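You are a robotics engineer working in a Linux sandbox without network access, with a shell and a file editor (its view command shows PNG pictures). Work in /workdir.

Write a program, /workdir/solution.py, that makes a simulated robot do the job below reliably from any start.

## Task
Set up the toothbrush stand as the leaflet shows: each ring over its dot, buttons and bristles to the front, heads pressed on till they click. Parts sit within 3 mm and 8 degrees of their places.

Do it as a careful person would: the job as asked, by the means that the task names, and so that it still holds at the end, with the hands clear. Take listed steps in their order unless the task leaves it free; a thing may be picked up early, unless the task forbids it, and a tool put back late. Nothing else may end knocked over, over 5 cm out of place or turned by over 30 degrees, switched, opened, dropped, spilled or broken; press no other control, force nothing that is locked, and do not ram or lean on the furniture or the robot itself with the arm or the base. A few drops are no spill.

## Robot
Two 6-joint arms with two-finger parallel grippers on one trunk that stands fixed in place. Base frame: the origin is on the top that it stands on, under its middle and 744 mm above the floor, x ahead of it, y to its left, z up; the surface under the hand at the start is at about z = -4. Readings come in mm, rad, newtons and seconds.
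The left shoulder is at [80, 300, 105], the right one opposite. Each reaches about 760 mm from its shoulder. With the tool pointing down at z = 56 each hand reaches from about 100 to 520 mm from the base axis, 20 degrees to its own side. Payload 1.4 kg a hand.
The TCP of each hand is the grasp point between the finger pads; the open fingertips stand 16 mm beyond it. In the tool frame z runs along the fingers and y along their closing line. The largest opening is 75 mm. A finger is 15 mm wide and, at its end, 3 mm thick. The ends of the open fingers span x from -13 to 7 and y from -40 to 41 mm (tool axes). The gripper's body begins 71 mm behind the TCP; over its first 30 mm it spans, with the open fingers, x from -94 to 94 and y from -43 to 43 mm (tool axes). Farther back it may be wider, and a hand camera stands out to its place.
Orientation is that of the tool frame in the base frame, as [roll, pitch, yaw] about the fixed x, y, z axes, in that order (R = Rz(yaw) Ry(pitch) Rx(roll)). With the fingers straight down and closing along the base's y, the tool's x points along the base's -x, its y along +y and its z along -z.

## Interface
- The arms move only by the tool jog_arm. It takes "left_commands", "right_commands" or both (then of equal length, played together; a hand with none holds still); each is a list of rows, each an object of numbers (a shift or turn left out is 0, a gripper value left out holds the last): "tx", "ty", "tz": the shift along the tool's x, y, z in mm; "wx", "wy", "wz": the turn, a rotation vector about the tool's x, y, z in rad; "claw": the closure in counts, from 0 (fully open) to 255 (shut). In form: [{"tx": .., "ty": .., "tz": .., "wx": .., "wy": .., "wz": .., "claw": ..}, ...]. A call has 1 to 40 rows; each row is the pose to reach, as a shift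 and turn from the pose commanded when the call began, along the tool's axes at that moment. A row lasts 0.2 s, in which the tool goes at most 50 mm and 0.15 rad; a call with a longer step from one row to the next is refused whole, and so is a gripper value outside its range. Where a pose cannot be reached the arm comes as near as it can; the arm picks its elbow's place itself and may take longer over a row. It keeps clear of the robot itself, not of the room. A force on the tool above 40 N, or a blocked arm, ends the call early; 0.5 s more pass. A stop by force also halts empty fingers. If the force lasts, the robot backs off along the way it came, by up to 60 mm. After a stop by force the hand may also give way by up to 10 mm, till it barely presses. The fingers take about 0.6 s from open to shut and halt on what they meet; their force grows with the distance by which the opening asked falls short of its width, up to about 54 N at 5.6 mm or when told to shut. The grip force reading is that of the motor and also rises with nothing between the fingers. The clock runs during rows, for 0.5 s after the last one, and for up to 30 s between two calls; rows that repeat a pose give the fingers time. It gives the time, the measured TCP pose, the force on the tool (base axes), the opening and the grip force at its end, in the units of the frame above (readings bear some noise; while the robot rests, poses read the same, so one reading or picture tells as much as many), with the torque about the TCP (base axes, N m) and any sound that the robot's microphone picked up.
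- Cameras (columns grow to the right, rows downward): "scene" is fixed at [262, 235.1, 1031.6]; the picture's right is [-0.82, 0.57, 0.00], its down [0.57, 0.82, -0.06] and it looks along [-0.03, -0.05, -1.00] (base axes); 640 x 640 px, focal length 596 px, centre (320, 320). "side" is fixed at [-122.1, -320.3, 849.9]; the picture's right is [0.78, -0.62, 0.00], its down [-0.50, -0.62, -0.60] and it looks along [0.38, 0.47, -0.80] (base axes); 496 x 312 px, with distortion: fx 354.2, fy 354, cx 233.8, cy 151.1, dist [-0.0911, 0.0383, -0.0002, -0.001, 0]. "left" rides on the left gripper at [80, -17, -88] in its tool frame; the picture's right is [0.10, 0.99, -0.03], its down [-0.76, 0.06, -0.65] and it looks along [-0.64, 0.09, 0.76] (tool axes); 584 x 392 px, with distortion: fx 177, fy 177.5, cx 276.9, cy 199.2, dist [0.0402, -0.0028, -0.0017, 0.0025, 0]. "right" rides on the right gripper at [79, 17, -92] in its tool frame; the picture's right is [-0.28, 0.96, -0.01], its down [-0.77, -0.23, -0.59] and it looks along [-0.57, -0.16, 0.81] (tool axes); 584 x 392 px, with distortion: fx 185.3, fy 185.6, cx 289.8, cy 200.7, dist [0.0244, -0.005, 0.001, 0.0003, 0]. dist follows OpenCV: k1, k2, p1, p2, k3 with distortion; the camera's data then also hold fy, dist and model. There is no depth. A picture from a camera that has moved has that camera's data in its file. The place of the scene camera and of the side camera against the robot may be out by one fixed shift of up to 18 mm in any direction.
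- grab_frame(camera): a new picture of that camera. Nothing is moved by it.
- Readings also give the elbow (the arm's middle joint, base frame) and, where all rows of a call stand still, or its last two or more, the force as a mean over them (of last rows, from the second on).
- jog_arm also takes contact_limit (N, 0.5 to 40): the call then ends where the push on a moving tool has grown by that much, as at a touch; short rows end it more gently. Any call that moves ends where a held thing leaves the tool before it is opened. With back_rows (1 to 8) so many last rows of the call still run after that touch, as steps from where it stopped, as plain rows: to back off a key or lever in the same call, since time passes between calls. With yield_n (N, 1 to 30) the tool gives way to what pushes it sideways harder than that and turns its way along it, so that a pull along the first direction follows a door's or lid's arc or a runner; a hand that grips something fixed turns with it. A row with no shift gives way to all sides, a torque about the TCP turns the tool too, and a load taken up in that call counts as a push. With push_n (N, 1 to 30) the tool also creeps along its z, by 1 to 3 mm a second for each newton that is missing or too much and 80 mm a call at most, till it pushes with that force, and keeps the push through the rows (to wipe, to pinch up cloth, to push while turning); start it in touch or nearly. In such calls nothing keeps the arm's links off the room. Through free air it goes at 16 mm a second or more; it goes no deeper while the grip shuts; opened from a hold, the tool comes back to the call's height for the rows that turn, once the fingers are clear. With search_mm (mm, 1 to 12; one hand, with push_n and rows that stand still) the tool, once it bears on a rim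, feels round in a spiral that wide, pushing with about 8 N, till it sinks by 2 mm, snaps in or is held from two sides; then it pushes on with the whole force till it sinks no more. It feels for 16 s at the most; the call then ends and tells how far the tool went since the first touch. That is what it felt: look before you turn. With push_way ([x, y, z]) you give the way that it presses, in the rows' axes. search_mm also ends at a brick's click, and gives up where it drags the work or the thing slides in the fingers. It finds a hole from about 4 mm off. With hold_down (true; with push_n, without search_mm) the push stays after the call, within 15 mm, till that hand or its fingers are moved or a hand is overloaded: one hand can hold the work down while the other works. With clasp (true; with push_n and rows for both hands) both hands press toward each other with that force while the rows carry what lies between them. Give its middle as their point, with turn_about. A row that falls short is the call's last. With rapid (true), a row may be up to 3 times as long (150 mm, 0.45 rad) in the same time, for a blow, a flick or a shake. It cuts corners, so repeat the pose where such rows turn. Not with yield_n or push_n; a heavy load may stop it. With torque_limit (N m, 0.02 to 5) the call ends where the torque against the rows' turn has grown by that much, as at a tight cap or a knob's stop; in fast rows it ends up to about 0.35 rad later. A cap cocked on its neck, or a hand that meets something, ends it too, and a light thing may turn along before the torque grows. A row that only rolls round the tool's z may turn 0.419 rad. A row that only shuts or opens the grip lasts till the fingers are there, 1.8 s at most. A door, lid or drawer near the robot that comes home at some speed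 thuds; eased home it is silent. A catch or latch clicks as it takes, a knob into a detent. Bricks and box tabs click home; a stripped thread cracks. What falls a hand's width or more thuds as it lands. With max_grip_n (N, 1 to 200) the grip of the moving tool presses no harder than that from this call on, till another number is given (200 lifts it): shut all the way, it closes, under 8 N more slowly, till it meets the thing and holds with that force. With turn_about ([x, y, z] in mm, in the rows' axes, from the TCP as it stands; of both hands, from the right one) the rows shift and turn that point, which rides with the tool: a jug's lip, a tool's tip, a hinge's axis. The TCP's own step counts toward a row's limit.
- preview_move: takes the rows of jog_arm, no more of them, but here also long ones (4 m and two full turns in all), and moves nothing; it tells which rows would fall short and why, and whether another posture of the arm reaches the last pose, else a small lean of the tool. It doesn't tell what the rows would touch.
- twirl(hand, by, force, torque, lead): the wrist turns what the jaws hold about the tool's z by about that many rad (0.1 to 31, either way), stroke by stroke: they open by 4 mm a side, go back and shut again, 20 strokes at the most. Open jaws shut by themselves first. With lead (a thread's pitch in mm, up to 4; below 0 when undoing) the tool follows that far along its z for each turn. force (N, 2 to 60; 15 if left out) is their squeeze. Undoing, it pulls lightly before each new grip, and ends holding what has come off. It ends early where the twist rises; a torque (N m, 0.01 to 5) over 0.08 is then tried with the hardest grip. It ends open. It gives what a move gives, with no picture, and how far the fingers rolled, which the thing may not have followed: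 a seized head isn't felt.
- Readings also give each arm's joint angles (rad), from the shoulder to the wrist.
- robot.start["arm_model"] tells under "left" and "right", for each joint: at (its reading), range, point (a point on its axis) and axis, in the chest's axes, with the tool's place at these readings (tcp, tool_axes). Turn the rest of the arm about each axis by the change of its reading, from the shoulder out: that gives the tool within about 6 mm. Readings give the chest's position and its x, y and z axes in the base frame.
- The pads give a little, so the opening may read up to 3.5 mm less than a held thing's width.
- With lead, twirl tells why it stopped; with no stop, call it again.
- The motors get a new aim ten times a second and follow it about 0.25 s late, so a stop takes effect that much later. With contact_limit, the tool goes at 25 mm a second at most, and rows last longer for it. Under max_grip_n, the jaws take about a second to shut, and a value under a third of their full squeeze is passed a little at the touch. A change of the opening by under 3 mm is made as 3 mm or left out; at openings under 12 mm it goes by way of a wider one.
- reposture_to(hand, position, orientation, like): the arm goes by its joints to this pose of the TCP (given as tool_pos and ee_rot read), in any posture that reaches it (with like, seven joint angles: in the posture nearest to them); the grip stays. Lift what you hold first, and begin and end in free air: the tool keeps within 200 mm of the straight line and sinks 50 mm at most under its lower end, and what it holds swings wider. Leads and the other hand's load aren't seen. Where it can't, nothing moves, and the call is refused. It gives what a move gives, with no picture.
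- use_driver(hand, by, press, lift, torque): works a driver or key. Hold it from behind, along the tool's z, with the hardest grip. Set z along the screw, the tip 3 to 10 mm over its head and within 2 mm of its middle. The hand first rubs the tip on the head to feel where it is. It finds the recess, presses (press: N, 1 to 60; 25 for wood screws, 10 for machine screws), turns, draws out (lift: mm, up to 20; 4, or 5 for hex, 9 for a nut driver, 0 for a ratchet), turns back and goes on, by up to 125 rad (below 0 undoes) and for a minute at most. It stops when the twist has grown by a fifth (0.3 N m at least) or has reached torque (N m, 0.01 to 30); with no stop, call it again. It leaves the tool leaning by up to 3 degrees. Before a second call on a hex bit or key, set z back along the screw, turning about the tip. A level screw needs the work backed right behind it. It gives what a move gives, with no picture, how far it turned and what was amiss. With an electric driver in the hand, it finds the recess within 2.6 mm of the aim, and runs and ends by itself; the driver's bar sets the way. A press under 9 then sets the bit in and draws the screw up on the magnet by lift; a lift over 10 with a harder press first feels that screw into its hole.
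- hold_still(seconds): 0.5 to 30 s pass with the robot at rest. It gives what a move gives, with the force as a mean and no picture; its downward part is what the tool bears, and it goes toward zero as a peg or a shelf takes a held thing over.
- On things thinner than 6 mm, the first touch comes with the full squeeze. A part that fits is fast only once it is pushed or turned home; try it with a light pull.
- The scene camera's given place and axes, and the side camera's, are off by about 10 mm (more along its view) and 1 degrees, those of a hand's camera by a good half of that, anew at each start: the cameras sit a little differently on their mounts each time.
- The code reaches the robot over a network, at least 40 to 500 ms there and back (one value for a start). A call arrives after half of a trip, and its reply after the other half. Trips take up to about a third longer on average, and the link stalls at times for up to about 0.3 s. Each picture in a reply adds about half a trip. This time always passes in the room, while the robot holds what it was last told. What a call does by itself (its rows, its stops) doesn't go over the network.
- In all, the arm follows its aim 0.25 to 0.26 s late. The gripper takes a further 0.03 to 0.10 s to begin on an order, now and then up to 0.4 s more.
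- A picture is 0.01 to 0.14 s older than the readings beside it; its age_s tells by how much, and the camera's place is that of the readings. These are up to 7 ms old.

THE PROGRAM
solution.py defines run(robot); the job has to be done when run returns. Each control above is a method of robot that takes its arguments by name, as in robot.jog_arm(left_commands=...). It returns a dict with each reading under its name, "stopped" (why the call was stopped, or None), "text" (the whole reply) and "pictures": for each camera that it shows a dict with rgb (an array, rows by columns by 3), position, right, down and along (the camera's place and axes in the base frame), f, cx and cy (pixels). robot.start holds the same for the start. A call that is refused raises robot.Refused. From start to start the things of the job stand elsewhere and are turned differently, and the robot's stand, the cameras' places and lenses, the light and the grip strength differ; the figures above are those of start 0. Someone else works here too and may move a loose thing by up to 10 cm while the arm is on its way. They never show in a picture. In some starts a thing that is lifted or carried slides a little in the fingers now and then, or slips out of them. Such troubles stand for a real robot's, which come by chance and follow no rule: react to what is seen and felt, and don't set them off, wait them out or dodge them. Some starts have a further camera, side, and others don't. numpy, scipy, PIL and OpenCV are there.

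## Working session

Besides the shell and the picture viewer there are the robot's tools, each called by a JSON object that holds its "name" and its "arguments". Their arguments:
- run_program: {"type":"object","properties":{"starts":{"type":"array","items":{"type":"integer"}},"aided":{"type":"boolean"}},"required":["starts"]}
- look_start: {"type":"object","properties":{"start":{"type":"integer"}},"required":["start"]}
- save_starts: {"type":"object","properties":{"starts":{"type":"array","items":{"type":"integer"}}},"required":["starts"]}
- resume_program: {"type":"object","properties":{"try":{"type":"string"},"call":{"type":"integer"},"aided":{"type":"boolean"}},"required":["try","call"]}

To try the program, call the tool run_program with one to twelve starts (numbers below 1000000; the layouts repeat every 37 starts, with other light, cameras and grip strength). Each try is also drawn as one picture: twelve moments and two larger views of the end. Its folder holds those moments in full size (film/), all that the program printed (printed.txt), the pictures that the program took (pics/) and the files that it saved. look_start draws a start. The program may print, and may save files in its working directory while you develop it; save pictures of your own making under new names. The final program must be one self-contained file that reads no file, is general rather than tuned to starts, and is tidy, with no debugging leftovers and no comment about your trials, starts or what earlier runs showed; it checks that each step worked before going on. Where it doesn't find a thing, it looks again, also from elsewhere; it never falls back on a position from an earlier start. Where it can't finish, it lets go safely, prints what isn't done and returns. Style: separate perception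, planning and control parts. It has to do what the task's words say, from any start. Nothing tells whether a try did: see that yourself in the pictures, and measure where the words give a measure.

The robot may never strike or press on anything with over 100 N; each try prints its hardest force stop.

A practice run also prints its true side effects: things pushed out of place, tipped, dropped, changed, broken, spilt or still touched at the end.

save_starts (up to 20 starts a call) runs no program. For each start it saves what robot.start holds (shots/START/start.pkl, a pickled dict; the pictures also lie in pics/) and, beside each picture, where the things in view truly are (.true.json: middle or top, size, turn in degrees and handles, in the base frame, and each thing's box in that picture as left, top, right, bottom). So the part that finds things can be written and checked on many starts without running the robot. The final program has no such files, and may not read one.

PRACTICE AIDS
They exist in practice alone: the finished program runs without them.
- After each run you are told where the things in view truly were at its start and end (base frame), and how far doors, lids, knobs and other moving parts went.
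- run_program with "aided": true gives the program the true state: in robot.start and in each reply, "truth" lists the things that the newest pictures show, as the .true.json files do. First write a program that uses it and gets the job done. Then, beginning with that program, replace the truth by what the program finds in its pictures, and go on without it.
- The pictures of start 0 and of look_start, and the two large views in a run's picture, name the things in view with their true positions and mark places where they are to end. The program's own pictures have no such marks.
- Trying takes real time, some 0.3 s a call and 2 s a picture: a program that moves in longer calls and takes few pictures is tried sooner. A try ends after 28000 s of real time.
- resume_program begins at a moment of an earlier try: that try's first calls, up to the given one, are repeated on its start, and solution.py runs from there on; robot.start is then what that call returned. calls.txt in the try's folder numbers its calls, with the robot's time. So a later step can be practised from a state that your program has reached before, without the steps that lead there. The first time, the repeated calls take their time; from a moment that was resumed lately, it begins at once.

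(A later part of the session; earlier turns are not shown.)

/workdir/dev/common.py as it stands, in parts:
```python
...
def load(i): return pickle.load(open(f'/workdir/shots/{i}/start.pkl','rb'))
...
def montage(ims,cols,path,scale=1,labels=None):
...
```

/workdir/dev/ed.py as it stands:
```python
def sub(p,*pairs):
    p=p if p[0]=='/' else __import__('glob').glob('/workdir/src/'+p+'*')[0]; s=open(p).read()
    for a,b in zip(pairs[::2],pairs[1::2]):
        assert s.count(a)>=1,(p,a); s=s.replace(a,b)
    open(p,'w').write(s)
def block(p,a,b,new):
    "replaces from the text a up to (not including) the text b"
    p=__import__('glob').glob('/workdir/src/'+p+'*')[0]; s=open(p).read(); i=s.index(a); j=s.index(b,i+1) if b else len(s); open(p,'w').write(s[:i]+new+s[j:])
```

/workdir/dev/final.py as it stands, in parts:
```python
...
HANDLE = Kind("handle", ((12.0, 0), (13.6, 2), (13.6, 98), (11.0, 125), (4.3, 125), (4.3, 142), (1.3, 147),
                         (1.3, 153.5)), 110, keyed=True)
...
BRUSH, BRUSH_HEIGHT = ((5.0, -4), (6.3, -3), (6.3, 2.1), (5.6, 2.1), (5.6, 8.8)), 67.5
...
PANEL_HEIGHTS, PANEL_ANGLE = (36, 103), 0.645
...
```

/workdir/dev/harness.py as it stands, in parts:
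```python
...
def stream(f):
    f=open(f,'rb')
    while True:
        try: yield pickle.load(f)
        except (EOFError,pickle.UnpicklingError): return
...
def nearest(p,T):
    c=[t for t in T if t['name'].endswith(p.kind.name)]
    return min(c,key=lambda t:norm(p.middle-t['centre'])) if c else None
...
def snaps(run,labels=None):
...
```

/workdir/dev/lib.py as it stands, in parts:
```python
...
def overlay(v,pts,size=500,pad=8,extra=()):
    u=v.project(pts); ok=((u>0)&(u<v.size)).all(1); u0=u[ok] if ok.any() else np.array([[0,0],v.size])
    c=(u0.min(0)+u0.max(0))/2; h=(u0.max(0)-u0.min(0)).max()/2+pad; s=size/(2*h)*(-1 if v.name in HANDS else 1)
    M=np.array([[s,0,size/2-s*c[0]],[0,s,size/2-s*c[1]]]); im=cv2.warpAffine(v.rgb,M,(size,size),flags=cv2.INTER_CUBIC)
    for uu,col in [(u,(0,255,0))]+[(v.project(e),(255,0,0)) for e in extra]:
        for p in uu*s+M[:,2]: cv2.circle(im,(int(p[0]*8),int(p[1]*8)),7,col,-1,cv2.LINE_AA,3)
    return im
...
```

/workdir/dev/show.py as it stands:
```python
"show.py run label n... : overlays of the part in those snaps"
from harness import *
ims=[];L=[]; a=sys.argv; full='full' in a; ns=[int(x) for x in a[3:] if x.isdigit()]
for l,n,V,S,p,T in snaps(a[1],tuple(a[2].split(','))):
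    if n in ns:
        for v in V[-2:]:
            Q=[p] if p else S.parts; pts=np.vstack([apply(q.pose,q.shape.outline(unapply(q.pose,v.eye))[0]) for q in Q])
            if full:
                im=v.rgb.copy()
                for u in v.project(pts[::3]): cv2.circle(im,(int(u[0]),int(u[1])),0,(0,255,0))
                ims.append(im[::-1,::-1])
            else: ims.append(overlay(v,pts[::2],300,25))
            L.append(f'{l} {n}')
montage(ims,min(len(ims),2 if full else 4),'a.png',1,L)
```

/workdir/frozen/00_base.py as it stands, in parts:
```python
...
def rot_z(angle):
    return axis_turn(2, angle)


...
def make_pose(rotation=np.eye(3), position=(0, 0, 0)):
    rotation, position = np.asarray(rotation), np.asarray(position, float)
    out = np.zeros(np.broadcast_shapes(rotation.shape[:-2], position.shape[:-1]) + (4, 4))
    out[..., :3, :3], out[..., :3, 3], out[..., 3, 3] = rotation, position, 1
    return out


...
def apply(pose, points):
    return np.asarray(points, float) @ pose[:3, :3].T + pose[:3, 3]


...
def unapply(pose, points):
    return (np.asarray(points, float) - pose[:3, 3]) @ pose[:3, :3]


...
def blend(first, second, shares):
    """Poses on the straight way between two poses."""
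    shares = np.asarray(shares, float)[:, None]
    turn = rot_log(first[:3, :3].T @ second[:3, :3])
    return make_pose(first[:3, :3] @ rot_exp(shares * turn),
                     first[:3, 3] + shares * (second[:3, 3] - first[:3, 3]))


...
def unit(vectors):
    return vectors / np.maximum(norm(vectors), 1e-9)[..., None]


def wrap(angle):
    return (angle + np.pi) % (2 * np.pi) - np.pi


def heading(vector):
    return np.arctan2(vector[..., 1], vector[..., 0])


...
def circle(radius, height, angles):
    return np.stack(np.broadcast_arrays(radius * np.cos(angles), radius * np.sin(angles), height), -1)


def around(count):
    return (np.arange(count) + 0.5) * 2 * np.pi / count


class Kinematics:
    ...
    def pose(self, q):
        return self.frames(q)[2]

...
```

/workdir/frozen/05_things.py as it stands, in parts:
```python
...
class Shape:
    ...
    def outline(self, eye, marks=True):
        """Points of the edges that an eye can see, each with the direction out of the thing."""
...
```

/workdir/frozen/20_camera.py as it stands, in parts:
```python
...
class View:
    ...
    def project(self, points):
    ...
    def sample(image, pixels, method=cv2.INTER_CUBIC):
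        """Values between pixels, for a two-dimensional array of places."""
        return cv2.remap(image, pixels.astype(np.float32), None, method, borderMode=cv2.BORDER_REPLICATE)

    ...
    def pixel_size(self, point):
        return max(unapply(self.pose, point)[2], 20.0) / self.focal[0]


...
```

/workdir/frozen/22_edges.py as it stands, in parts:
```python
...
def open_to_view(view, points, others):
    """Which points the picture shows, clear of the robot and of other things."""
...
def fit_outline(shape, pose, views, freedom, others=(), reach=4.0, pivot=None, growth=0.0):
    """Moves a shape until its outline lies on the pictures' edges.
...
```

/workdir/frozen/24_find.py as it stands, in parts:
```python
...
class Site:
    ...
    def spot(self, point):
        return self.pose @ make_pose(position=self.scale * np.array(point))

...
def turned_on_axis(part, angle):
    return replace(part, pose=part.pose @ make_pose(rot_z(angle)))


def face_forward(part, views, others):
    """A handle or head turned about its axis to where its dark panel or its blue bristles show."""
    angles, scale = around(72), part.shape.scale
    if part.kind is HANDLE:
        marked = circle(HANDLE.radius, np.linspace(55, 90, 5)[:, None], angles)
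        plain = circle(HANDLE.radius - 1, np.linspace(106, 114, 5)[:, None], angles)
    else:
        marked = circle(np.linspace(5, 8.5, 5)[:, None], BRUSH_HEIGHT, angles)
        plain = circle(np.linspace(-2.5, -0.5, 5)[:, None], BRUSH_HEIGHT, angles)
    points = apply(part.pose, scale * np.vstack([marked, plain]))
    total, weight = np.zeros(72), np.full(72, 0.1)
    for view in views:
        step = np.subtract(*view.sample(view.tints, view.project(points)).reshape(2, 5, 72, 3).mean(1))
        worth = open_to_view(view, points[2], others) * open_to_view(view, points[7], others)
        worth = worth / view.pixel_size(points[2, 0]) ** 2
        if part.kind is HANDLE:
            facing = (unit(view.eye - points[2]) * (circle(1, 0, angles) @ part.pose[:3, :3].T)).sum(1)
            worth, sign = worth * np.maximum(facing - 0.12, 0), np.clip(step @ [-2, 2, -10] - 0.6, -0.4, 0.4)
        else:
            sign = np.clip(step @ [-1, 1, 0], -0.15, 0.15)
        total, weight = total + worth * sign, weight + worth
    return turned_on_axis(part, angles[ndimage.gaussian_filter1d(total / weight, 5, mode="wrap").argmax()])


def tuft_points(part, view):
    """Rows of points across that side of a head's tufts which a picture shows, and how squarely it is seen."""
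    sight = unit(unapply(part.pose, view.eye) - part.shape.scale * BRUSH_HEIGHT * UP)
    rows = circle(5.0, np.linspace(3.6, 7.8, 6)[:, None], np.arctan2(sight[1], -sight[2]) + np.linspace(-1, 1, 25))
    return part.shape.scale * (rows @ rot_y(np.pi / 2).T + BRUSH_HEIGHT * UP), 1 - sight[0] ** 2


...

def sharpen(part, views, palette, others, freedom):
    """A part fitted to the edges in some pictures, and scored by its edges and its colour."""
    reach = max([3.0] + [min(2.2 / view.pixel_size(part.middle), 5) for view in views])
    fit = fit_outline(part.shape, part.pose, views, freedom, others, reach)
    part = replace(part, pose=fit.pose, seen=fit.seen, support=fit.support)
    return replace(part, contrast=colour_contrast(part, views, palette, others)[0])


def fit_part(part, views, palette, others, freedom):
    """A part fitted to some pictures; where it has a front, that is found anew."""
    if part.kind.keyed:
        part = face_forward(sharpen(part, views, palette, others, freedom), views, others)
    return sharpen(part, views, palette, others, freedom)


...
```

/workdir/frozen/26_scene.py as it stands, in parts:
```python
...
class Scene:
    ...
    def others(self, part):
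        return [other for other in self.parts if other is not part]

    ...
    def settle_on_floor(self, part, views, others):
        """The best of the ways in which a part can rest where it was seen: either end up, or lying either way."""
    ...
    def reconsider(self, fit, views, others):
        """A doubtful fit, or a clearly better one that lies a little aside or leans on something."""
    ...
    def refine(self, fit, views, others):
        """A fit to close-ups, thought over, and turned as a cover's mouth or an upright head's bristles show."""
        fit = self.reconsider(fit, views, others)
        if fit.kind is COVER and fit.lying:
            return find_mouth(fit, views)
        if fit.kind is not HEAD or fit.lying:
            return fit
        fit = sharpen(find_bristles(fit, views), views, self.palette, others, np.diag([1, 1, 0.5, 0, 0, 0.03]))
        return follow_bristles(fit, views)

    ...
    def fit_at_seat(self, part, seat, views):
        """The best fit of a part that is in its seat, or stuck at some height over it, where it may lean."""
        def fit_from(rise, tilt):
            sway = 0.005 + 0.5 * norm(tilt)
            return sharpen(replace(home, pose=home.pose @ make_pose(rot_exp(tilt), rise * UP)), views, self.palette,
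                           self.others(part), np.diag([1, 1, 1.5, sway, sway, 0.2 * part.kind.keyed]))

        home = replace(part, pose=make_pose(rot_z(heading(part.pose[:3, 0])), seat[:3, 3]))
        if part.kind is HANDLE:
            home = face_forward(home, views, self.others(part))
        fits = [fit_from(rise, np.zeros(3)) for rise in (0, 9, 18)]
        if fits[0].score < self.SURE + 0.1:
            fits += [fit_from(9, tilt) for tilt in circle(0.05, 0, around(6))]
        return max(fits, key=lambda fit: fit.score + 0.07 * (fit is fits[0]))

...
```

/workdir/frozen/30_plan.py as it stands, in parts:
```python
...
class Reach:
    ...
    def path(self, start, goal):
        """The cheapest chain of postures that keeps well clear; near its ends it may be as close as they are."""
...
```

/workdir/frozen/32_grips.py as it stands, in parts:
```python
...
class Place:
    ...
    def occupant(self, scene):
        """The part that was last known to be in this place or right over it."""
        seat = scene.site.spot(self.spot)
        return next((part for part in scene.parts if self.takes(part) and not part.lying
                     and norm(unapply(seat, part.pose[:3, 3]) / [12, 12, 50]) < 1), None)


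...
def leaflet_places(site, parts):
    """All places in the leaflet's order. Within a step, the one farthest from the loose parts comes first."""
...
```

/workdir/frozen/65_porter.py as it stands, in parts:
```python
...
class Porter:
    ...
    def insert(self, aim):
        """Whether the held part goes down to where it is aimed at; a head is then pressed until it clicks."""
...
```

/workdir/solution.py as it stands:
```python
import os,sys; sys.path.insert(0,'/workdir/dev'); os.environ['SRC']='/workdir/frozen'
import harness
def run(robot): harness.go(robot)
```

```bash
cd /workdir/dev; cat > t114.py <<'E'
"heading of upright handles"
from harness import *
def cases():
    for l,n,V,S,p,T in snaps('handles'):
        t=nearest(p,T); me=next((q for q in leaflet_places(S.site,S.parts) if q.occupant(S) is p),None)
        yield n,V,S,p,t,me
dy=lambda f,t:np.degrees(wrap(heading(f.pose[:3,0])-np.radians(t['yaw']-90)))
def current(V,S,p,me):
    f=S.fit_at_seat(p,S.site.spot(me.spot),V) if me else S.settle_on_floor(p,V,S.parts)
    return S.refine(f,V,S.others(p))
if __name__=='__main__':
    k=int(sys.argv[1]); out={}
    for i,(n,V,S,p,t,me) in enumerate(cases()):
        if i%2==k:
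            f=current(V,S,p,me); out[n]=(f.pose,f.score,dy(f,t),bool(me))
            if abs(dy(f,t))>2.5: print(n,bool(me),len(V),'s%.2f dy %.1f prior %.0f'%(f.score,dy(f,t),dy(p,t)),(f.middle-t['centre']).round(1),[int(np.degrees(wrap(heading(v.eye-f.middle)-np.radians(t['yaw']-90)))) for v in V],flush=True)
    pickle.dump(out,open(f'cache/head{k}.pkl','wb'))
E
(timeout 570 python t114.py 0 > o0.txt 2>&1 & timeout 570 python t114.py 1 >o1.txt 2>&1; wait); cat o0.txt o1.txt
```

```text
('026_start9', 116) False 2 s0.82 dy -9.1 prior -0 [-2.7  1.   1.3] [79, -120]
('027_start8', 339) True 2 s0.43 dy 7.5 prior -43 [-2.   2.3  0.2] [-23, -76]
('028_start18', 191) False 2 s0.51 dy -99.4 prior 42 [2.6 0.6 1. ] [79, 32]
('031_start38', 117) False 2 s0.80 dy -30.6 prior 36 [-2.6  1.2  1.2] [107, 85]
('031_start40', 149) False 2 s0.60 dy -48.7 prior 71 [0.8 1.4 0.4] [141, -40]
('032_start44', 110) True 2 s0.67 dy -38.0 prior 164 [-0.7 -1.   0.2] [168, 101]
('032_start49', 116) False 2 s0.53 dy 7.4 prior -30 [ 4.3  2.8 -0.8] [-60, 20]
('027_start14', 140) False 2 s0.65 dy -8.1 prior 1 [-0.4 -0.1 -0.6] [45, -149]
('027_start8', 343) True 4 s0.53 dy 7.8 prior -43 [-1.7  2.8  0. ] [-23, -76, -28, -127]
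('028_start15', 121) True 2 s0.56 dy -3.4 prior -0 [-1.4  0.8  2.6] [-7, 6]
('028_start18', 114) True 2 s0.54 dy 5.5 prior 0 [1.8 1.1 1.1] [-7, 24]
('028_start19', 193) True 2 s0.52 dy 11.1 prior 0 [ 1.7 -0.1  1.3] [1, -8]
('028_start19', 250) True 2 s0.60 dy 2.8 prior -0 [-0.2 -0.6  0.4] [19, -35]
('032_start44', 83) False 2 s0.66 dy 164.9 prior 0 [-1.9 -0.7  1.7] [-55, 29]
('032_start49', 149) True 2 s0.52 dy 5.0 prior 7 [ 1.5  1.2 -0.4] [-6, 56]
('032_start52', 156) True 2 s0.50 dy 5.0 prior -0 [-9.3  3.   3.5] [-31, -5]
```

```bash
cd /workdir/dev; cat > t115.py <<'E'
from t114 import *
R={**pickle.load(open('cache/head0.pkl','rb')),**pickle.load(open('cache/head1.pkl','rb'))}
want=[('028_start19',193),('028_start18',114),('032_start49',149),('032_start44',83),('028_start18',191),('031_start40',149)]
ims=[];L=[]
for n,V,S,p,t,me in cases():
    if n in want:
        for v in V[-2:]:
            pose=R[n][0]; pts=apply(pose,p.shape.outline(unapply(pose,v.eye))[0]); ims.append(overlay(v,pts[::2],380,8)); L.append('%s %d dy%.0f'%(n[0],n[1],R[n][2]))
montage(ims,4,'a.png',1,L)
E
python t115.py
```

```text
(no output)
```

View /workdir/pics/a.png

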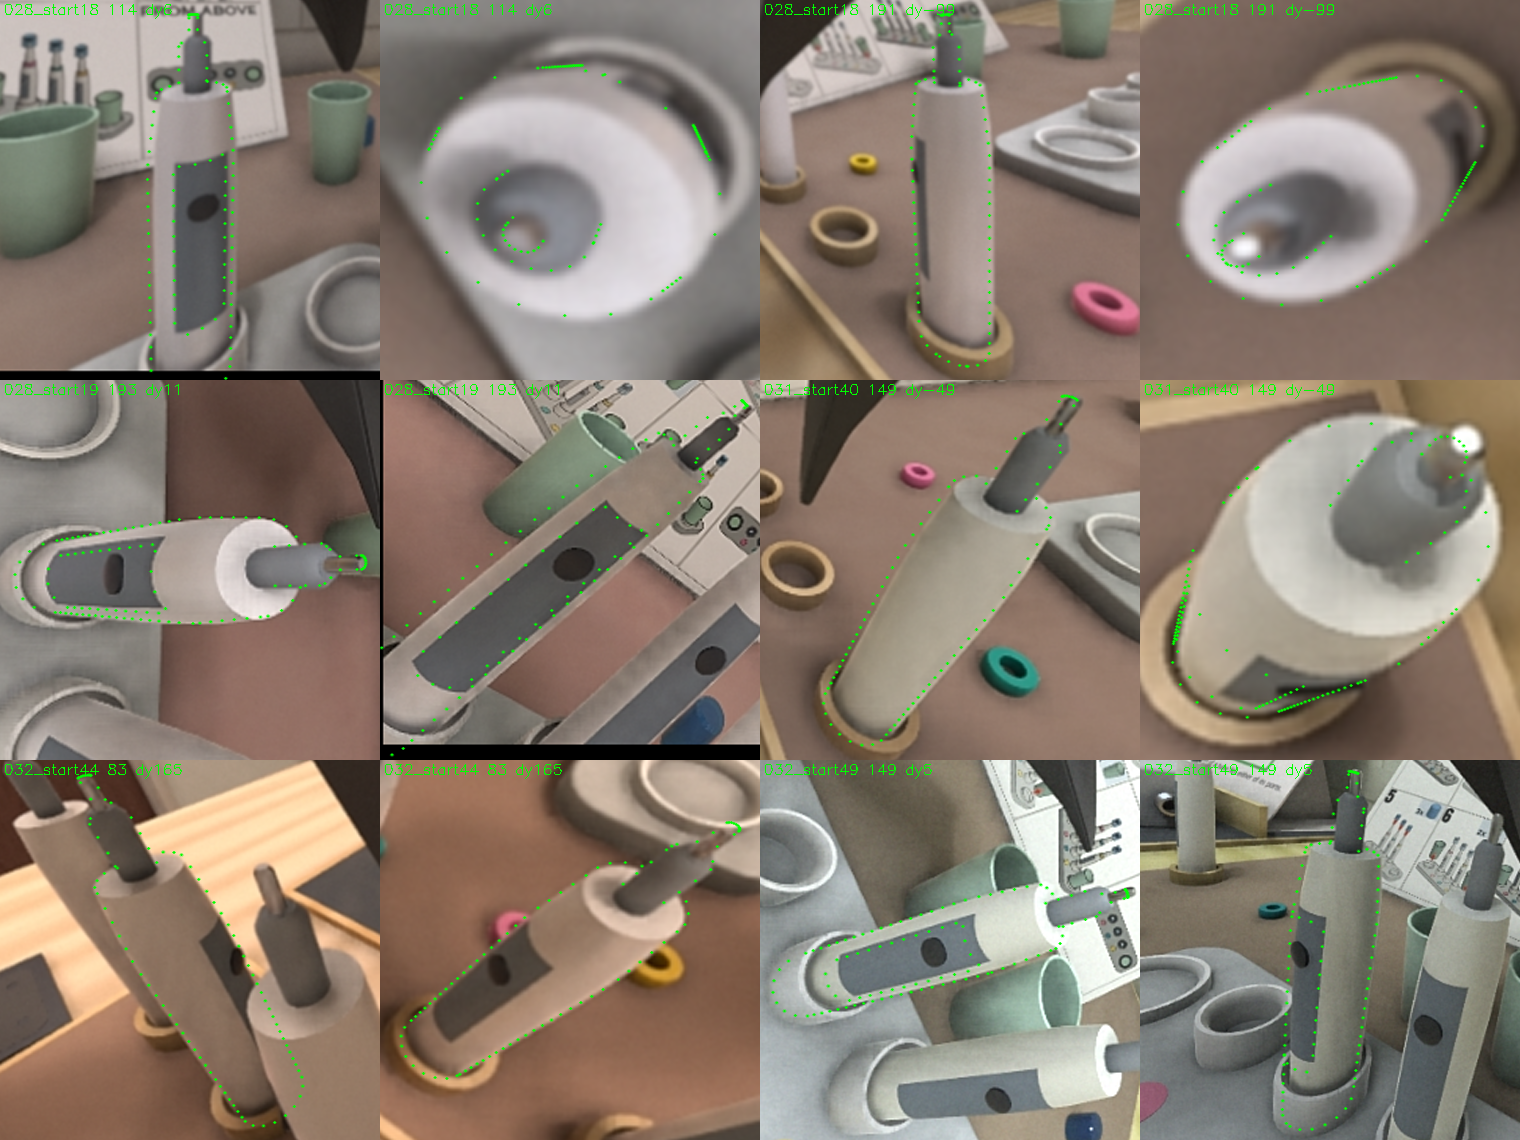

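```bash
cd /workdir/dev; grep -n "tints" ../src/21_colour.py | head; cat > t116.py <<'E'
from t114 import *
R={**pickle.load(open('cache/head0.pkl','rb')),**pickle.load(open('cache/head1.pkl','rb'))}
k=int(sys.argv[1]); out=[]
for i,(n,V,S,p,t,me) in enumerate(cases()):
    if i%2!=k: continue
    pose=R[n][0]; pose=pose@make_pose(rot_z(-np.radians(R[n][2]))); others=S.others(p); rows=[]
    bare=copy.copy(p.shape); bare.marks=bare.marks[:0]
    for v in V:
        f=fit_outline(bare,pose,[v],np.diag([2,2,1,.005,.005,0]),others,5); a=np.radians(np.arange(-180,180,1.)); row={}
        for name,P in(('own',f.pose),('joint',pose)):
            pts=apply(P,p.shape.scale*np.vstack([circle(13.6,np.linspace(45,97,14)[:,None],a),circle(12.6,np.linspace(106,114,5)[:,None],a)]))
            s=v.sample(v.tints,v.project(pts))
            row[name]=dict(s=np.float32(s),open=open_to_view(v,pts[7],others)*open_to_view(v,pts[16],others),facing=(unit(v.eye-pts[7])*(circle(1,0,a)@P[:3,:3].T)).sum(1),px=v.pixel_size(pts[7,0]),sup=f.support)
        rows.append(row)
    out.append((n,bool(me),R[n][2],rows))
pickle.dump(out,open(f'cache/prof{k}.pkl','wb'))
E
(timeout 570 python t116.py 0 > o0.txt 2>&1 & timeout 570 python t116.py 1 >o1.txt 2>&1; wait); cat o0.txt o1.txt; cat > t117.py <<'E'
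from harness import *
D=[r for k in(0,1) for r in pickle.load(open(f'/workdir/dev/cache/prof{k}.pkl','rb'))]; A=np.arange(-180,180)
if __name__=='__main__':
  for lo,hi in((.12,.25),(.25,.5),(.5,1)):
    P=[];N=[]
    for n,me,e,rows in D:
        for r in rows:
            r=r['own']; st=r['s'][3:12].mean(0)-r['s'][14:].mean(0); ok=r['open']&(r['facing']>lo)&(r['facing']<hi)
            if (ok&(abs(A)<28)).sum()>5: P.append(st[ok&(abs(A)<28)].mean(0))
            if (ok&(abs(A)>46)).sum()>5: N.append(st[ok&(abs(A)>46)].mean(0))
    P,N=np.array(P),np.array(N); print(lo,len(P),len(N))
    for w in([-2,2,-10],[0,0,-10],[-1,1,-10],[-1,0,0],[0,1,0]): print('  ',w,np.percentile(P@w,[0,1,5,50]).round(2),np.percentile(N@w,[50,95,99,100]).round(2))
E
python t117.py
```

```text
14:    """The colours of the scene as tints against white; the grey fingers tell each camera's white."""
37:    def likeness(self, name, tints):
38:        """From 0 to 1: how much nearer tints are to one colour than to any other."""
42:        leads = (tints @ gaps.T - ((own + rivals) / 2 * gaps).sum(1)) / (gaps ** 2).sum(1)
76:def common_tints(views, points):
82:        layer[seen] = view.sample(view.tints, pixels, cv2.INTER_LINEAR)[seen]
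0.12 212 566
   [-2, 2, -10] [-0.38  0.31  0.44  0.79] [-0.01  0.11  0.21  0.38]
   [0, 0, -10] [-0.42  0.38  0.47  0.65] [0.04 0.19 0.25 0.43]
   [-1, 1, -10] [-0.4   0.39  0.46  0.73] [0.01 0.14 0.2  0.39]
   [-1, 0, 0] [-0.11 -0.07 -0.03  0.03] [-0.02  0.02  0.04  0.06]
   [0, 1, 0] [-0.1  -0.09 -0.04  0.04] [-0.01  0.02  0.04  0.07]
0.25 305 515
   [-2, 2, -10] [0.44 0.67 0.76 0.92] [-0.01  0.05  0.11  0.15]
   [0, 0, -10] [0.27 0.51 0.55 0.7 ] [0.02 0.11 0.13 0.18]
   [-1, 1, -10] [0.35 0.62 0.68 0.81] [0.   0.07 0.12 0.14]
   [-1, 0, 0] [-0.03 -0.01  0.03  0.05] [-0.01  0.01  0.02  0.03]
   [0, 1, 0] [-0.02 -0.    0.02  0.06] [-0.01  0.01  0.03  0.04]
0.5 355 349
   [-2, 2, -10] [0.43 0.79 0.86 0.99] [0.   0.09 0.13 0.17]
   [0, 0, -10] [0.17 0.48 0.55 0.71] [0.03 0.12 0.16 0.18]
   [-1, 1, -10] [0.3  0.66 0.72 0.85] [0.02 0.1  0.14 0.17]
   [-1, 0, 0] [0.03 0.04 0.05 0.07] [-0.01  0.01  0.03  0.04]
   [0, 1, 0] [0.01 0.03 0.04 0.07] [-0.01  0.02  0.04  0.06]
```

```bash
cd /workdir/dev; cat > t118.py <<'E'
from t117 import *
def est(rows,name,thr=.38,cl=.3,f0=.15,pw=2,width=74,w=(-2,2,-10),sl=slice(0,14)):
    tot=np.zeros(360); W=np.zeros(360)
    for r in rows:
        r=r[name]; st=(np.median(r['s'][sl],0)-r['s'][14:].mean(0))@w; ww=r['open']*np.maximum(r['facing']-f0,0)/r['px']**pw
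        tot+=ww*np.clip(st-thr,-cl,cl); W+=ww
    i=ndimage.gaussian_filter1d(ndimage.uniform_filter1d(tot,width+1,mode='wrap'),1,mode='wrap').argmax()
    return A[i],max(W[(i+37)%360],W[i-37])
for kw in [dict(name='joint'),dict(name='own'),dict(name='own',thr=.3),dict(name='own',thr=.45),dict(name='own',thr=.4,cl=.4),dict(name='own',width=72),dict(name='own',width=76),dict(name='own',f0=.05),dict(name='own',pw=1)]:
    E=np.array([est(r[3],**kw) for r in D]); me=np.array([r[1] for r in D]); e=abs(E[:,0])
    print(kw,'rms',np.sqrt((e[e<4]**2).mean()).round(2),'seat',np.sort(e[me])[-6:],'pick',np.sort(e[~me])[-8:])
E=np.array([est(r[3],'own') for r in D])
for r,(e,w) in zip(D,E):
    if abs(e)>2 or w<.3: print(r[0],r[1],'old %.0f new %.0f w %.2f'%(r[2],e,w))
E
python t118.py
```

```text
{'name': 'joint'} rms 1.59 seat [ 6.  6.  7.  8. 12. 74.] pick [  5.   5.   5.   7.   7.   7.  12. 106.]
{'name': 'own'} rms 0.95 seat [ 2.  3.  3.  4.  6. 74.] pick [  2.   2.   3.   3.   4.   5.   6. 106.]
{'name': 'own', 'thr': 0.3} rms 0.99 seat [ 3.  3.  3.  3.  5. 74.] pick [  2.   2.   2.   2.   2.   4.   5. 106.]
{'name': 'own', 'thr': 0.45} rms 1.0 seat [ 3.  3.  4.  5.  6. 74.] pick [  3.   3.   3.   4.   5.   5.   7. 106.]
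{'name': 'own', 'thr': 0.4, 'cl': 0.4} rms 0.95 seat [ 2.  4.  4.  4.  6. 74.] pick [  2.   3.   3.   4.   4.   5.   6. 106.]
{'name': 'own', 'width': 72} rms 1.1 seat [ 3.  3.  3.  3.  5. 75.] pick [  2.   2.   3.   3.   3.   5.   5. 107.]
{'name': 'own', 'width': 76} rms 1.08 seat [ 3.  4.  4.  5.  6. 73.] pick [  3.   3.   3.   3.   4.   5.   7. 105.]
{'name': 'own', 'f0': 0.05} rms 0.98 seat [ 2.  3.  3.  4.  6. 68.] pick [2. 2. 2. 3. 3. 3. 4. 5.]
{'name': 'own', 'pw': 1} rms 0.96 seat [ 2.  3.  3.  4.  6. 74.] pick [  2.   2.   2.   3.   3.   6.   6. 106.]
('026_start2', 148) False old 0 new -1 w 0.18
('026_start9', 116) False old -9 new -3 w 0.03
('027_start11', 148) True old 0 new 3 w 1.24
('028_start16', 119) False old -1 new -1 w 0.22
('028_start18', 191) False old -99 new -6 w 0.76
('028_start19', 123) False old -0 new -1 w 0.21
('028_start21', 85) False old 0 new -4 w 0.23
('031_start40', 149) False old -49 new -106 w 0.00
('032_start44', 110) True old -38 new -74 w 0.00
('032_start49', 153) False old 2 new 3 w 2.49
('027_start8', 161) False old -1 new -5 w 0.14
('028_start19', 193) True old 11 new 3 w 1.73
('028_start24', 188) True old -1 new 4 w 1.27
('031_start44', 149) False old 0 new -1 w 0.12
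('032_start52', 156) True old 5 new 6 w 2.91
('032_start58', 85) False old -1 new -2 w 0.27
```

```bash
cd /workdir/dev; cat > /tmp/e.py <<'E'
import sys; sys.path.insert(0,'/workdir/dev')
from ed import *
block('24','def face_forward(','def tuft_points(','''def find_panel(handle, views, others):
    """A handle turned about its axis to where its dark panel shows, within the outline that each picture gives it."""
    angles, darkness, bare = around(360), np.zeros(360), copy.copy(handle.shape)
    bare.marks = bare.marks[:0]
    rings = bare.scale * np.vstack([circle(HANDLE.radius, np.linspace(45, 97, 9)[:, None], angles),
                                    circle(HANDLE.radius - 1, np.linspace(106, 114, 4)[:, None], angles)])
    for view in views:
        fit = fit_outline(bare, handle.pose, [view], np.diag([2, 2, 1, 0.005, 0.005, 0]), others, edge_reach(handle, [view]))
        points = apply(fit.pose, rings)
        shades = view.sample(view.tints, view.project(points)) @ [-2, 2, -10]
        facing = (unit(view.eye - points[4]) * (circle(1, 0, angles) @ fit.pose[:3, :3].T)).sum(1)
        worth = open_to_view(view, points[4], others) * open_to_view(view, points[10], others) * np.maximum(facing - 0.05, 0)
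        step = np.clip(np.median(shades[:9], 0) - shades[9:].mean(0) - 0.35, -0.3, 0.3)
        darkness += step * worth * (fit.support / view.pixel_size(handle.middle)) ** 2
    darkness = ndimage.uniform_filter1d(darkness, int(np.degrees(2 * PANEL_ANGLE)) | 1, mode="wrap")
    return turned_on_axis(handle, angles[ndimage.gaussian_filter1d(darkness, 1, mode="wrap").argmax()])


def find_blue_side(head, views, others):
    """A head turned about its axis to where its brush shows the bluest."""
    angles, total, weight = around(72), np.zeros(72), np.full(72, 0.1)
    radii = np.r_[np.linspace(5, 8.5, 5), np.linspace(-2.5, -0.5, 5)]
    points = apply(head.pose, head.shape.scale * circle(radii[:, None], BRUSH_HEIGHT, angles))
    for view in views:
        step = np.subtract(*view.sample(view.tints, view.project(points)).reshape(2, 5, 72, 3).mean(1))
        worth = open_to_view(view, points[2], others) * open_to_view(view, points[7], others)
        worth = worth / view.pixel_size(points[2, 0]) ** 2
        total, weight = total + worth * np.clip(step @ [-1, 1, 0], -0.15, 0.15), weight + worth
    return turned_on_axis(head, angles[ndimage.gaussian_filter1d(total / weight, 5, mode="wrap").argmax()])


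''')
sub('24','''def sharpen(part, views, palette, others, freedom):
    """A part fitted to the edges in some pictures, and scored by its edges and its colour."""
    reach = max([3.0] + [min(2.2 / view.pixel_size(part.middle), 5) for view in views])
    fit = fit_outline(part.shape, part.pose, views, freedom, others, reach)
''','''def edge_reach(part, views):
    """How many pixels from a part's outline its edges are looked for."""
    return max([3.0] + [min(2.2 / view.pixel_size(part.middle), 5) for view in views])


def sharpen(part, views, palette, others, freedom):
    """A part fitted to the edges in some pictures, and scored by its edges and its colour."""
    fit = fit_outline(part.shape, part.pose, views, freedom, others, edge_reach(part, views))
''','''        part = face_forward(sharpen(part, views, palette, others, freedom), views, others)
''','''        find_front = find_panel if part.kind is HANDLE else find_blue_side
        part = find_front(sharpen(part, views, palette, others, freedom), views, others)
''')
sub('26','home = face_forward(','home = find_panel(',
'''        """A fit to close-ups, thought over, and turned as a cover's mouth or an upright head's bristles show."""
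        fit = self.reconsider(fit, views, others)
''','''        """A fit to close-ups, thought over, and turned as a panel, a cover's mouth or an upright head's bristles show."""
        fit = self.reconsider(fit, views, others)
        if fit.kind is HANDLE:
            return find_panel(fit, views, others)
''')
E
cp -r ../src /tmp/src_before_panel; python /tmp/e.py; cd ..; python dev/build.py; cd dev; cp cache/head0.pkl cache/head0_old.pkl; cp cache/head1.pkl cache/head1_old.pkl; time (timeout 570 python t114.py 0 > o0.txt 2>&1 & timeout 570 python t114.py 1 >o1.txt 2>&1; wait); cat o0.txt o1.txt; python -c "
import pickle,numpy as np
for s in('_old',''):
    R={**pickle.load(open(f'cache/head0{s}.pkl','rb')),**pickle.load(open(f'cache/head1{s}.pkl','rb'))}
    e=np.array([r[2] for r in R.values()]); print(len(e),e[abs(e)<4].mean(),e[abs(e)<4].std(),np.percentile([r[1] for r in R.values()],[0,5,50]))
"
```

```text
unused []
undefined []
lines 2864 long []
('027_start11', 148) True 2 s0.60 dy 2.7 prior -0 [-0.2  0.2  1.8] [-1, -24]
('027_start8', 339) True 2 s0.65 dy -2.9 prior -43 [ 0.9  2.1 -0.3] [-25, -76]
('028_start18', 191) False 2 s0.54 dy -3.1 prior 42 [2.5 0.6 1. ] [79, 32]
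('028_start18', 257) True 2 s0.63 dy 2.7 prior 1 [1.5 1.  0.8] [-22, 28]
('032_start44', 110) True 2 s0.70 dy -68.5 prior 164 [-0.8 -1.   0.2] [168, 101]
('032_start51', 82) False 2 s0.68 dy -2.7 prior 1 [ 1.2 -0.  -2.2] [-2, -53]
('026_start56', 154) False 2 s0.77 dy -2.8 prior 53 [1.5 0.1 0.6] [-18, 108]
('027_start8', 161) False 2 s0.69 dy -2.9 prior -1 [1.4 0.7 1.1] [-36, -85]
('028_start19', 193) True 2 s0.47 dy 4.8 prior 0 [-0.8  0.2  2.1] [1, -8]
('032_start52', 156) True 2 s0.52 dy 2.8 prior -0 [-6.6  1.3  4. ] [-32, -5]
('032_start52', 274) True 2 s0.59 dy 3.5 prior -1 [-1.5  0.5  3.1] [-2, 61]
297 -0.004285813422239206 0.718193948724199 [0.37110284 0.51156432 0.64125598]
297 -0.018518675099691396 1.1054059345335165 [0.36450919 0.51626542 0.64087414]
real	1m21.163s
user	2m32.975s
sys	0m0.435s
```

```bash
cd /workdir/dev; cp cache/head0.pkl cache/head0_b.pkl; cp cache/head1.pkl cache/head1_b.pkl; cat > /tmp/e.py <<'E'
import sys; sys.path.insert(0,'/workdir/dev')
from ed import *
sub('26','''        if fit.kind is HANDLE:
            return find_panel(fit, views, others)
''','',"and turned as a panel, a cover's","and turned as a cover's")
E
python /tmp/e.py; (timeout 570 python t114.py 0 > o0.txt 2>&1 & timeout 570 python t114.py 1 >o1.txt 2>&1; wait); cat o0.txt o1.txt; python -c "
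import pickle,numpy as np
E={}
for s in('_old','_b',''):
    R={**pickle.load(open(f'cache/head0{s}.pkl','rb')),**pickle.load(open(f'cache/head1{s}.pkl','rb'))}
    e=E[s]=np.array([r[2] for r in R.values()]); print(len(e),e[abs(e)<4].mean(),e[abs(e)<4].std(),np.sort(abs(e))[-8:].round(1))
e=(E['_b']+E[''])/2; print(e[abs(e)<4].std(),np.sort(abs(e))[-8:].round(1))
e=E['_b']+np.clip(E['']-E['_b'],-1.2,1.2); print(e[abs(e)<4].std(),np.sort(abs(e))[-8:].round(1))
"
```

```text
('032_start44', 110) True 2 s0.70 dy -69.0 prior 164 [-0.8 -1.   0.2] [168, 101]
('032_start46', 147) False 2 s0.62 dy 5.1 prior -1 [-0.4  0.   0.5] [0, -159]
('027_start14', 140) False 2 s0.65 dy -7.1 prior 1 [-0.4 -0.1 -0.7] [45, -149]
('028_start15', 121) True 2 s0.55 dy -3.3 prior -0 [-1.4  0.8  2.7] [-7, 6]
('028_start18', 114) True 2 s0.56 dy 5.6 prior 0 [1.8 1.1 1.1] [-7, 24]
('032_start52', 156) True 2 s0.52 dy -4.7 prior -0 [-6.6  1.3  4. ] [-32, -5]
297 -0.004285813422239206 0.718193948724199 [  8.1   9.1  11.1  30.6  38.   48.7  99.4 164.9]
297 -0.018518675099691396 1.1054059345335165 [ 2.8  2.8  2.9  2.9  3.1  3.5  4.8 68.5]
297 -0.012346404900221306 0.7168652275295988 [ 2.2  2.3  3.3  4.7  5.1  5.6  7.1 69. ]
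0.8664002187924099 [ 2.2  2.2  2.5  2.9  2.9  3.3  3.5 68.8]
0.7574234763431059 [ 1.8  1.8  1.9  2.2  2.3  2.3  3.6 69. ]
```

```bash
cd /workdir/dev; cat > /tmp/e.py <<'E'
import sys; sys.path.insert(0,'/workdir/dev')
from ed import *
sub('26','''        fit = self.reconsider(fit, views, others)
        if fit.kind is COVER''','''        fit = self.reconsider(fit, views, others)
        if fit.kind is HANDLE:
            return replace(fit, pose=blend(fit.pose, find_panel(fit, views, others).pose, [0.5])[0])
        if fit.kind is COVER''',"and turned as a cover's","and turned as a panel, a cover's")
E
python /tmp/e.py; cat > t119.py <<'E'
"truth of a kind, and the tool, over some calls"
from harness import *
run,kind,a,b=sys.argv[1:5]; it=stream(f'/workdir/runs/{run}/calls.pkl'); next(it)
for n,(name,k,r) in enumerate(it,1):
    if int(a)<=n<=int(b):
        h='left' if 'left_commands' in k or k.get('camera')=='left' else 'right'
        print(n,name[:5],len(k.get(h+'_commands',[])),np.round(r.get(h+'_tool_pos',[0])),r.get(h+'_gripper_width'),[(list(map(int,t['centre'])),t['tilt']) for t in r.get('truth') or [] if t['name'].endswith(kind)])
    if n>int(b): break
E
python t119.py 032_start55 head 281 292; python t119.py 032_start55 head 314 324;  awk '$1>=274 && $1<=284 || $1>=315&&$1<=323' ../runs/032_start55/log.txt | cut -c1-170; python show.py 032_start55 "watch,at grip" 284 290 full
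```

```text
281 grab_ 0 [0] None [([230, -145, 36], 0), ([278, -187, 36], 0), ([358, -199, 36], 0)]
282 jog_a 13 [ 232. -131.   40.] 14.6 [([239, -203, 6], 98), ([278, -187, 36], 0), ([358, -199, 36], 0)]
283 jog_a 3 [ 232. -131.   40.] 32.5 [([237, -201, 5], 97), ([278, -187, 36], 0), ([358, -199, 36], 0)]
284 grab_ 0 [0] None [([237, -201, 5], 97), ([278, -187, 36], 0), ([358, -199, 36], 0)]
285 jog_a 6 [ 228. -147.   29.] 32.5 [([237, -201, 5], 97), ([278, -187, 36], 0), ([358, -199, 36], 0)]
286 jog_a 4 [ 228. -148.   30.] 32.5 [([237, -201, 5], 97), ([278, -187, 36], 0), ([358, -199, 36], 0)]
287 jog_a 4 [ 227. -149.   28.] 32.5 [([237, -201, 5], 97), ([278, -187, 36], 0), ([358, -199, 36], 0)]
288 jog_a 5 [ 224. -150.   22.] 32.5 [([237, -201, 5], 97), ([278, -187, 36], 0), ([358, -199, 36], 0)]
289 jog_a 4 [ 226. -149.   23.] 32.5 [([237, -201, 5], 97), ([278, -187, 36], 0), ([358, -199, 36], 0)]
290 grab_ 0 [0] None [([237, -201, 5], 97), ([278, -187, 36], 0), ([358, -199, 36], 0)]
291 jog_a 3 [ 226. -149.   22.] 0.0 [([237, -201, 5], 97), ([278, -187, 36], 0), ([358, -199, 36], 0)]
292 jog_a 3 [ 228. -148.   24.] 32.9 [([237, -201, 5], 97), ([278, -187, 36], 0), ([358, -199, 36], 0)]
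314 jog_a 3 [ 360. -198.   23.] 12.1 [([237, -201, 5], 97), ([278, -187, 36], 0), ([359, -199, 36], 0)]
315 jog_a 7 [ 358. -199.   46.] 12.1 [([237, -201, 5], 97), ([278, -187, 36], 0), ([356, -200, 58], 1)]
316 jog_a 17 [258. -60.  70.] 12.1 [([237, -201, 5], 97), ([278, -187, 36], 0), ([259, -65, 82], 0)]
317 jog_a 6 [258. -61.  40.] 12.1 [([237, -201, 5], 97), ([278, -187, 36], 0), ([260, -66, 52], 0)]
318 jog_a 5 [258. -60.  34.] 12.1 [([237, -201, 5], 97), ([278, -187, 36], 0), ([260, -66, 45], 0)]
319 jog_a 5 [258. -61.  27.] 12.1 [([237, -201, 5], 97), ([278, -187, 36], 0), ([260, -67, 39], 0)]
320 jog_a 4 [258. -62.  25.] 12.1 [([237, -201, 5], 97), ([278, -187, 36], 0), ([260, -67, 37], 0)]
321 jog_a 3 [258. -62.  24.] 33.2 [([237, -201, 5], 97), ([278, -187, 36], 0), ([228, -42, 9], 89)]
322 jog_a 8 [287. -70.  55.] 33.2 [([237, -201, 5], 97), ([278, -187, 36], 0), ([228, -42, 9], 89)]
323 jog_a 40 [332. -18. 168.] 33.2 [([237, -201, 5], 97), ([278, -187, 36], 0), ([228, -42, 9], 89)]
324 jog_a 9 [262. -28. 120.] 33.2 [([237, -201, 5], 97), ([278, -187, 36], 0), ([228, -42, 9], 89)]
275 examine pink ring [325 170 140] y-99 t0 s0.89 {d[0.6 0.8 0.8] t0}
275    found pink ring [324 169 140] y-99 t0 s0.92 {d[0.2 0.5 1.2] t0}
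275 verify pink ring (left) [-0.34  0.09  0.59] 0.00
281 examine white head [ 231 -144   37] y-161 t0 s0.76 {d[1.3 1.2 0.5] dy-2 t0}
281    found white head [ 232 -144   37] y-158 t0 s0.62 {d[2.3 0.5 0.7] dy1 t0}
281 plan white head (left) right 4.49 True
284 watch
315 lifted None white head [ 357 -200   58] y168 t1 s0.74 {d[0.6 0.5 0.3] dy-1 t1} 12.10
318    lower 8.00 [0.55 0.22 0.95] [-0.3 -0.2 -0.3]
319    lower 2.50 [ 0.19  0.06 -0.13] [ 0.3 -0.5  0.6]
320    lower -0.50 [-0.07 -0.99  0.53] [ 0.4 -0.6  0.8]
```

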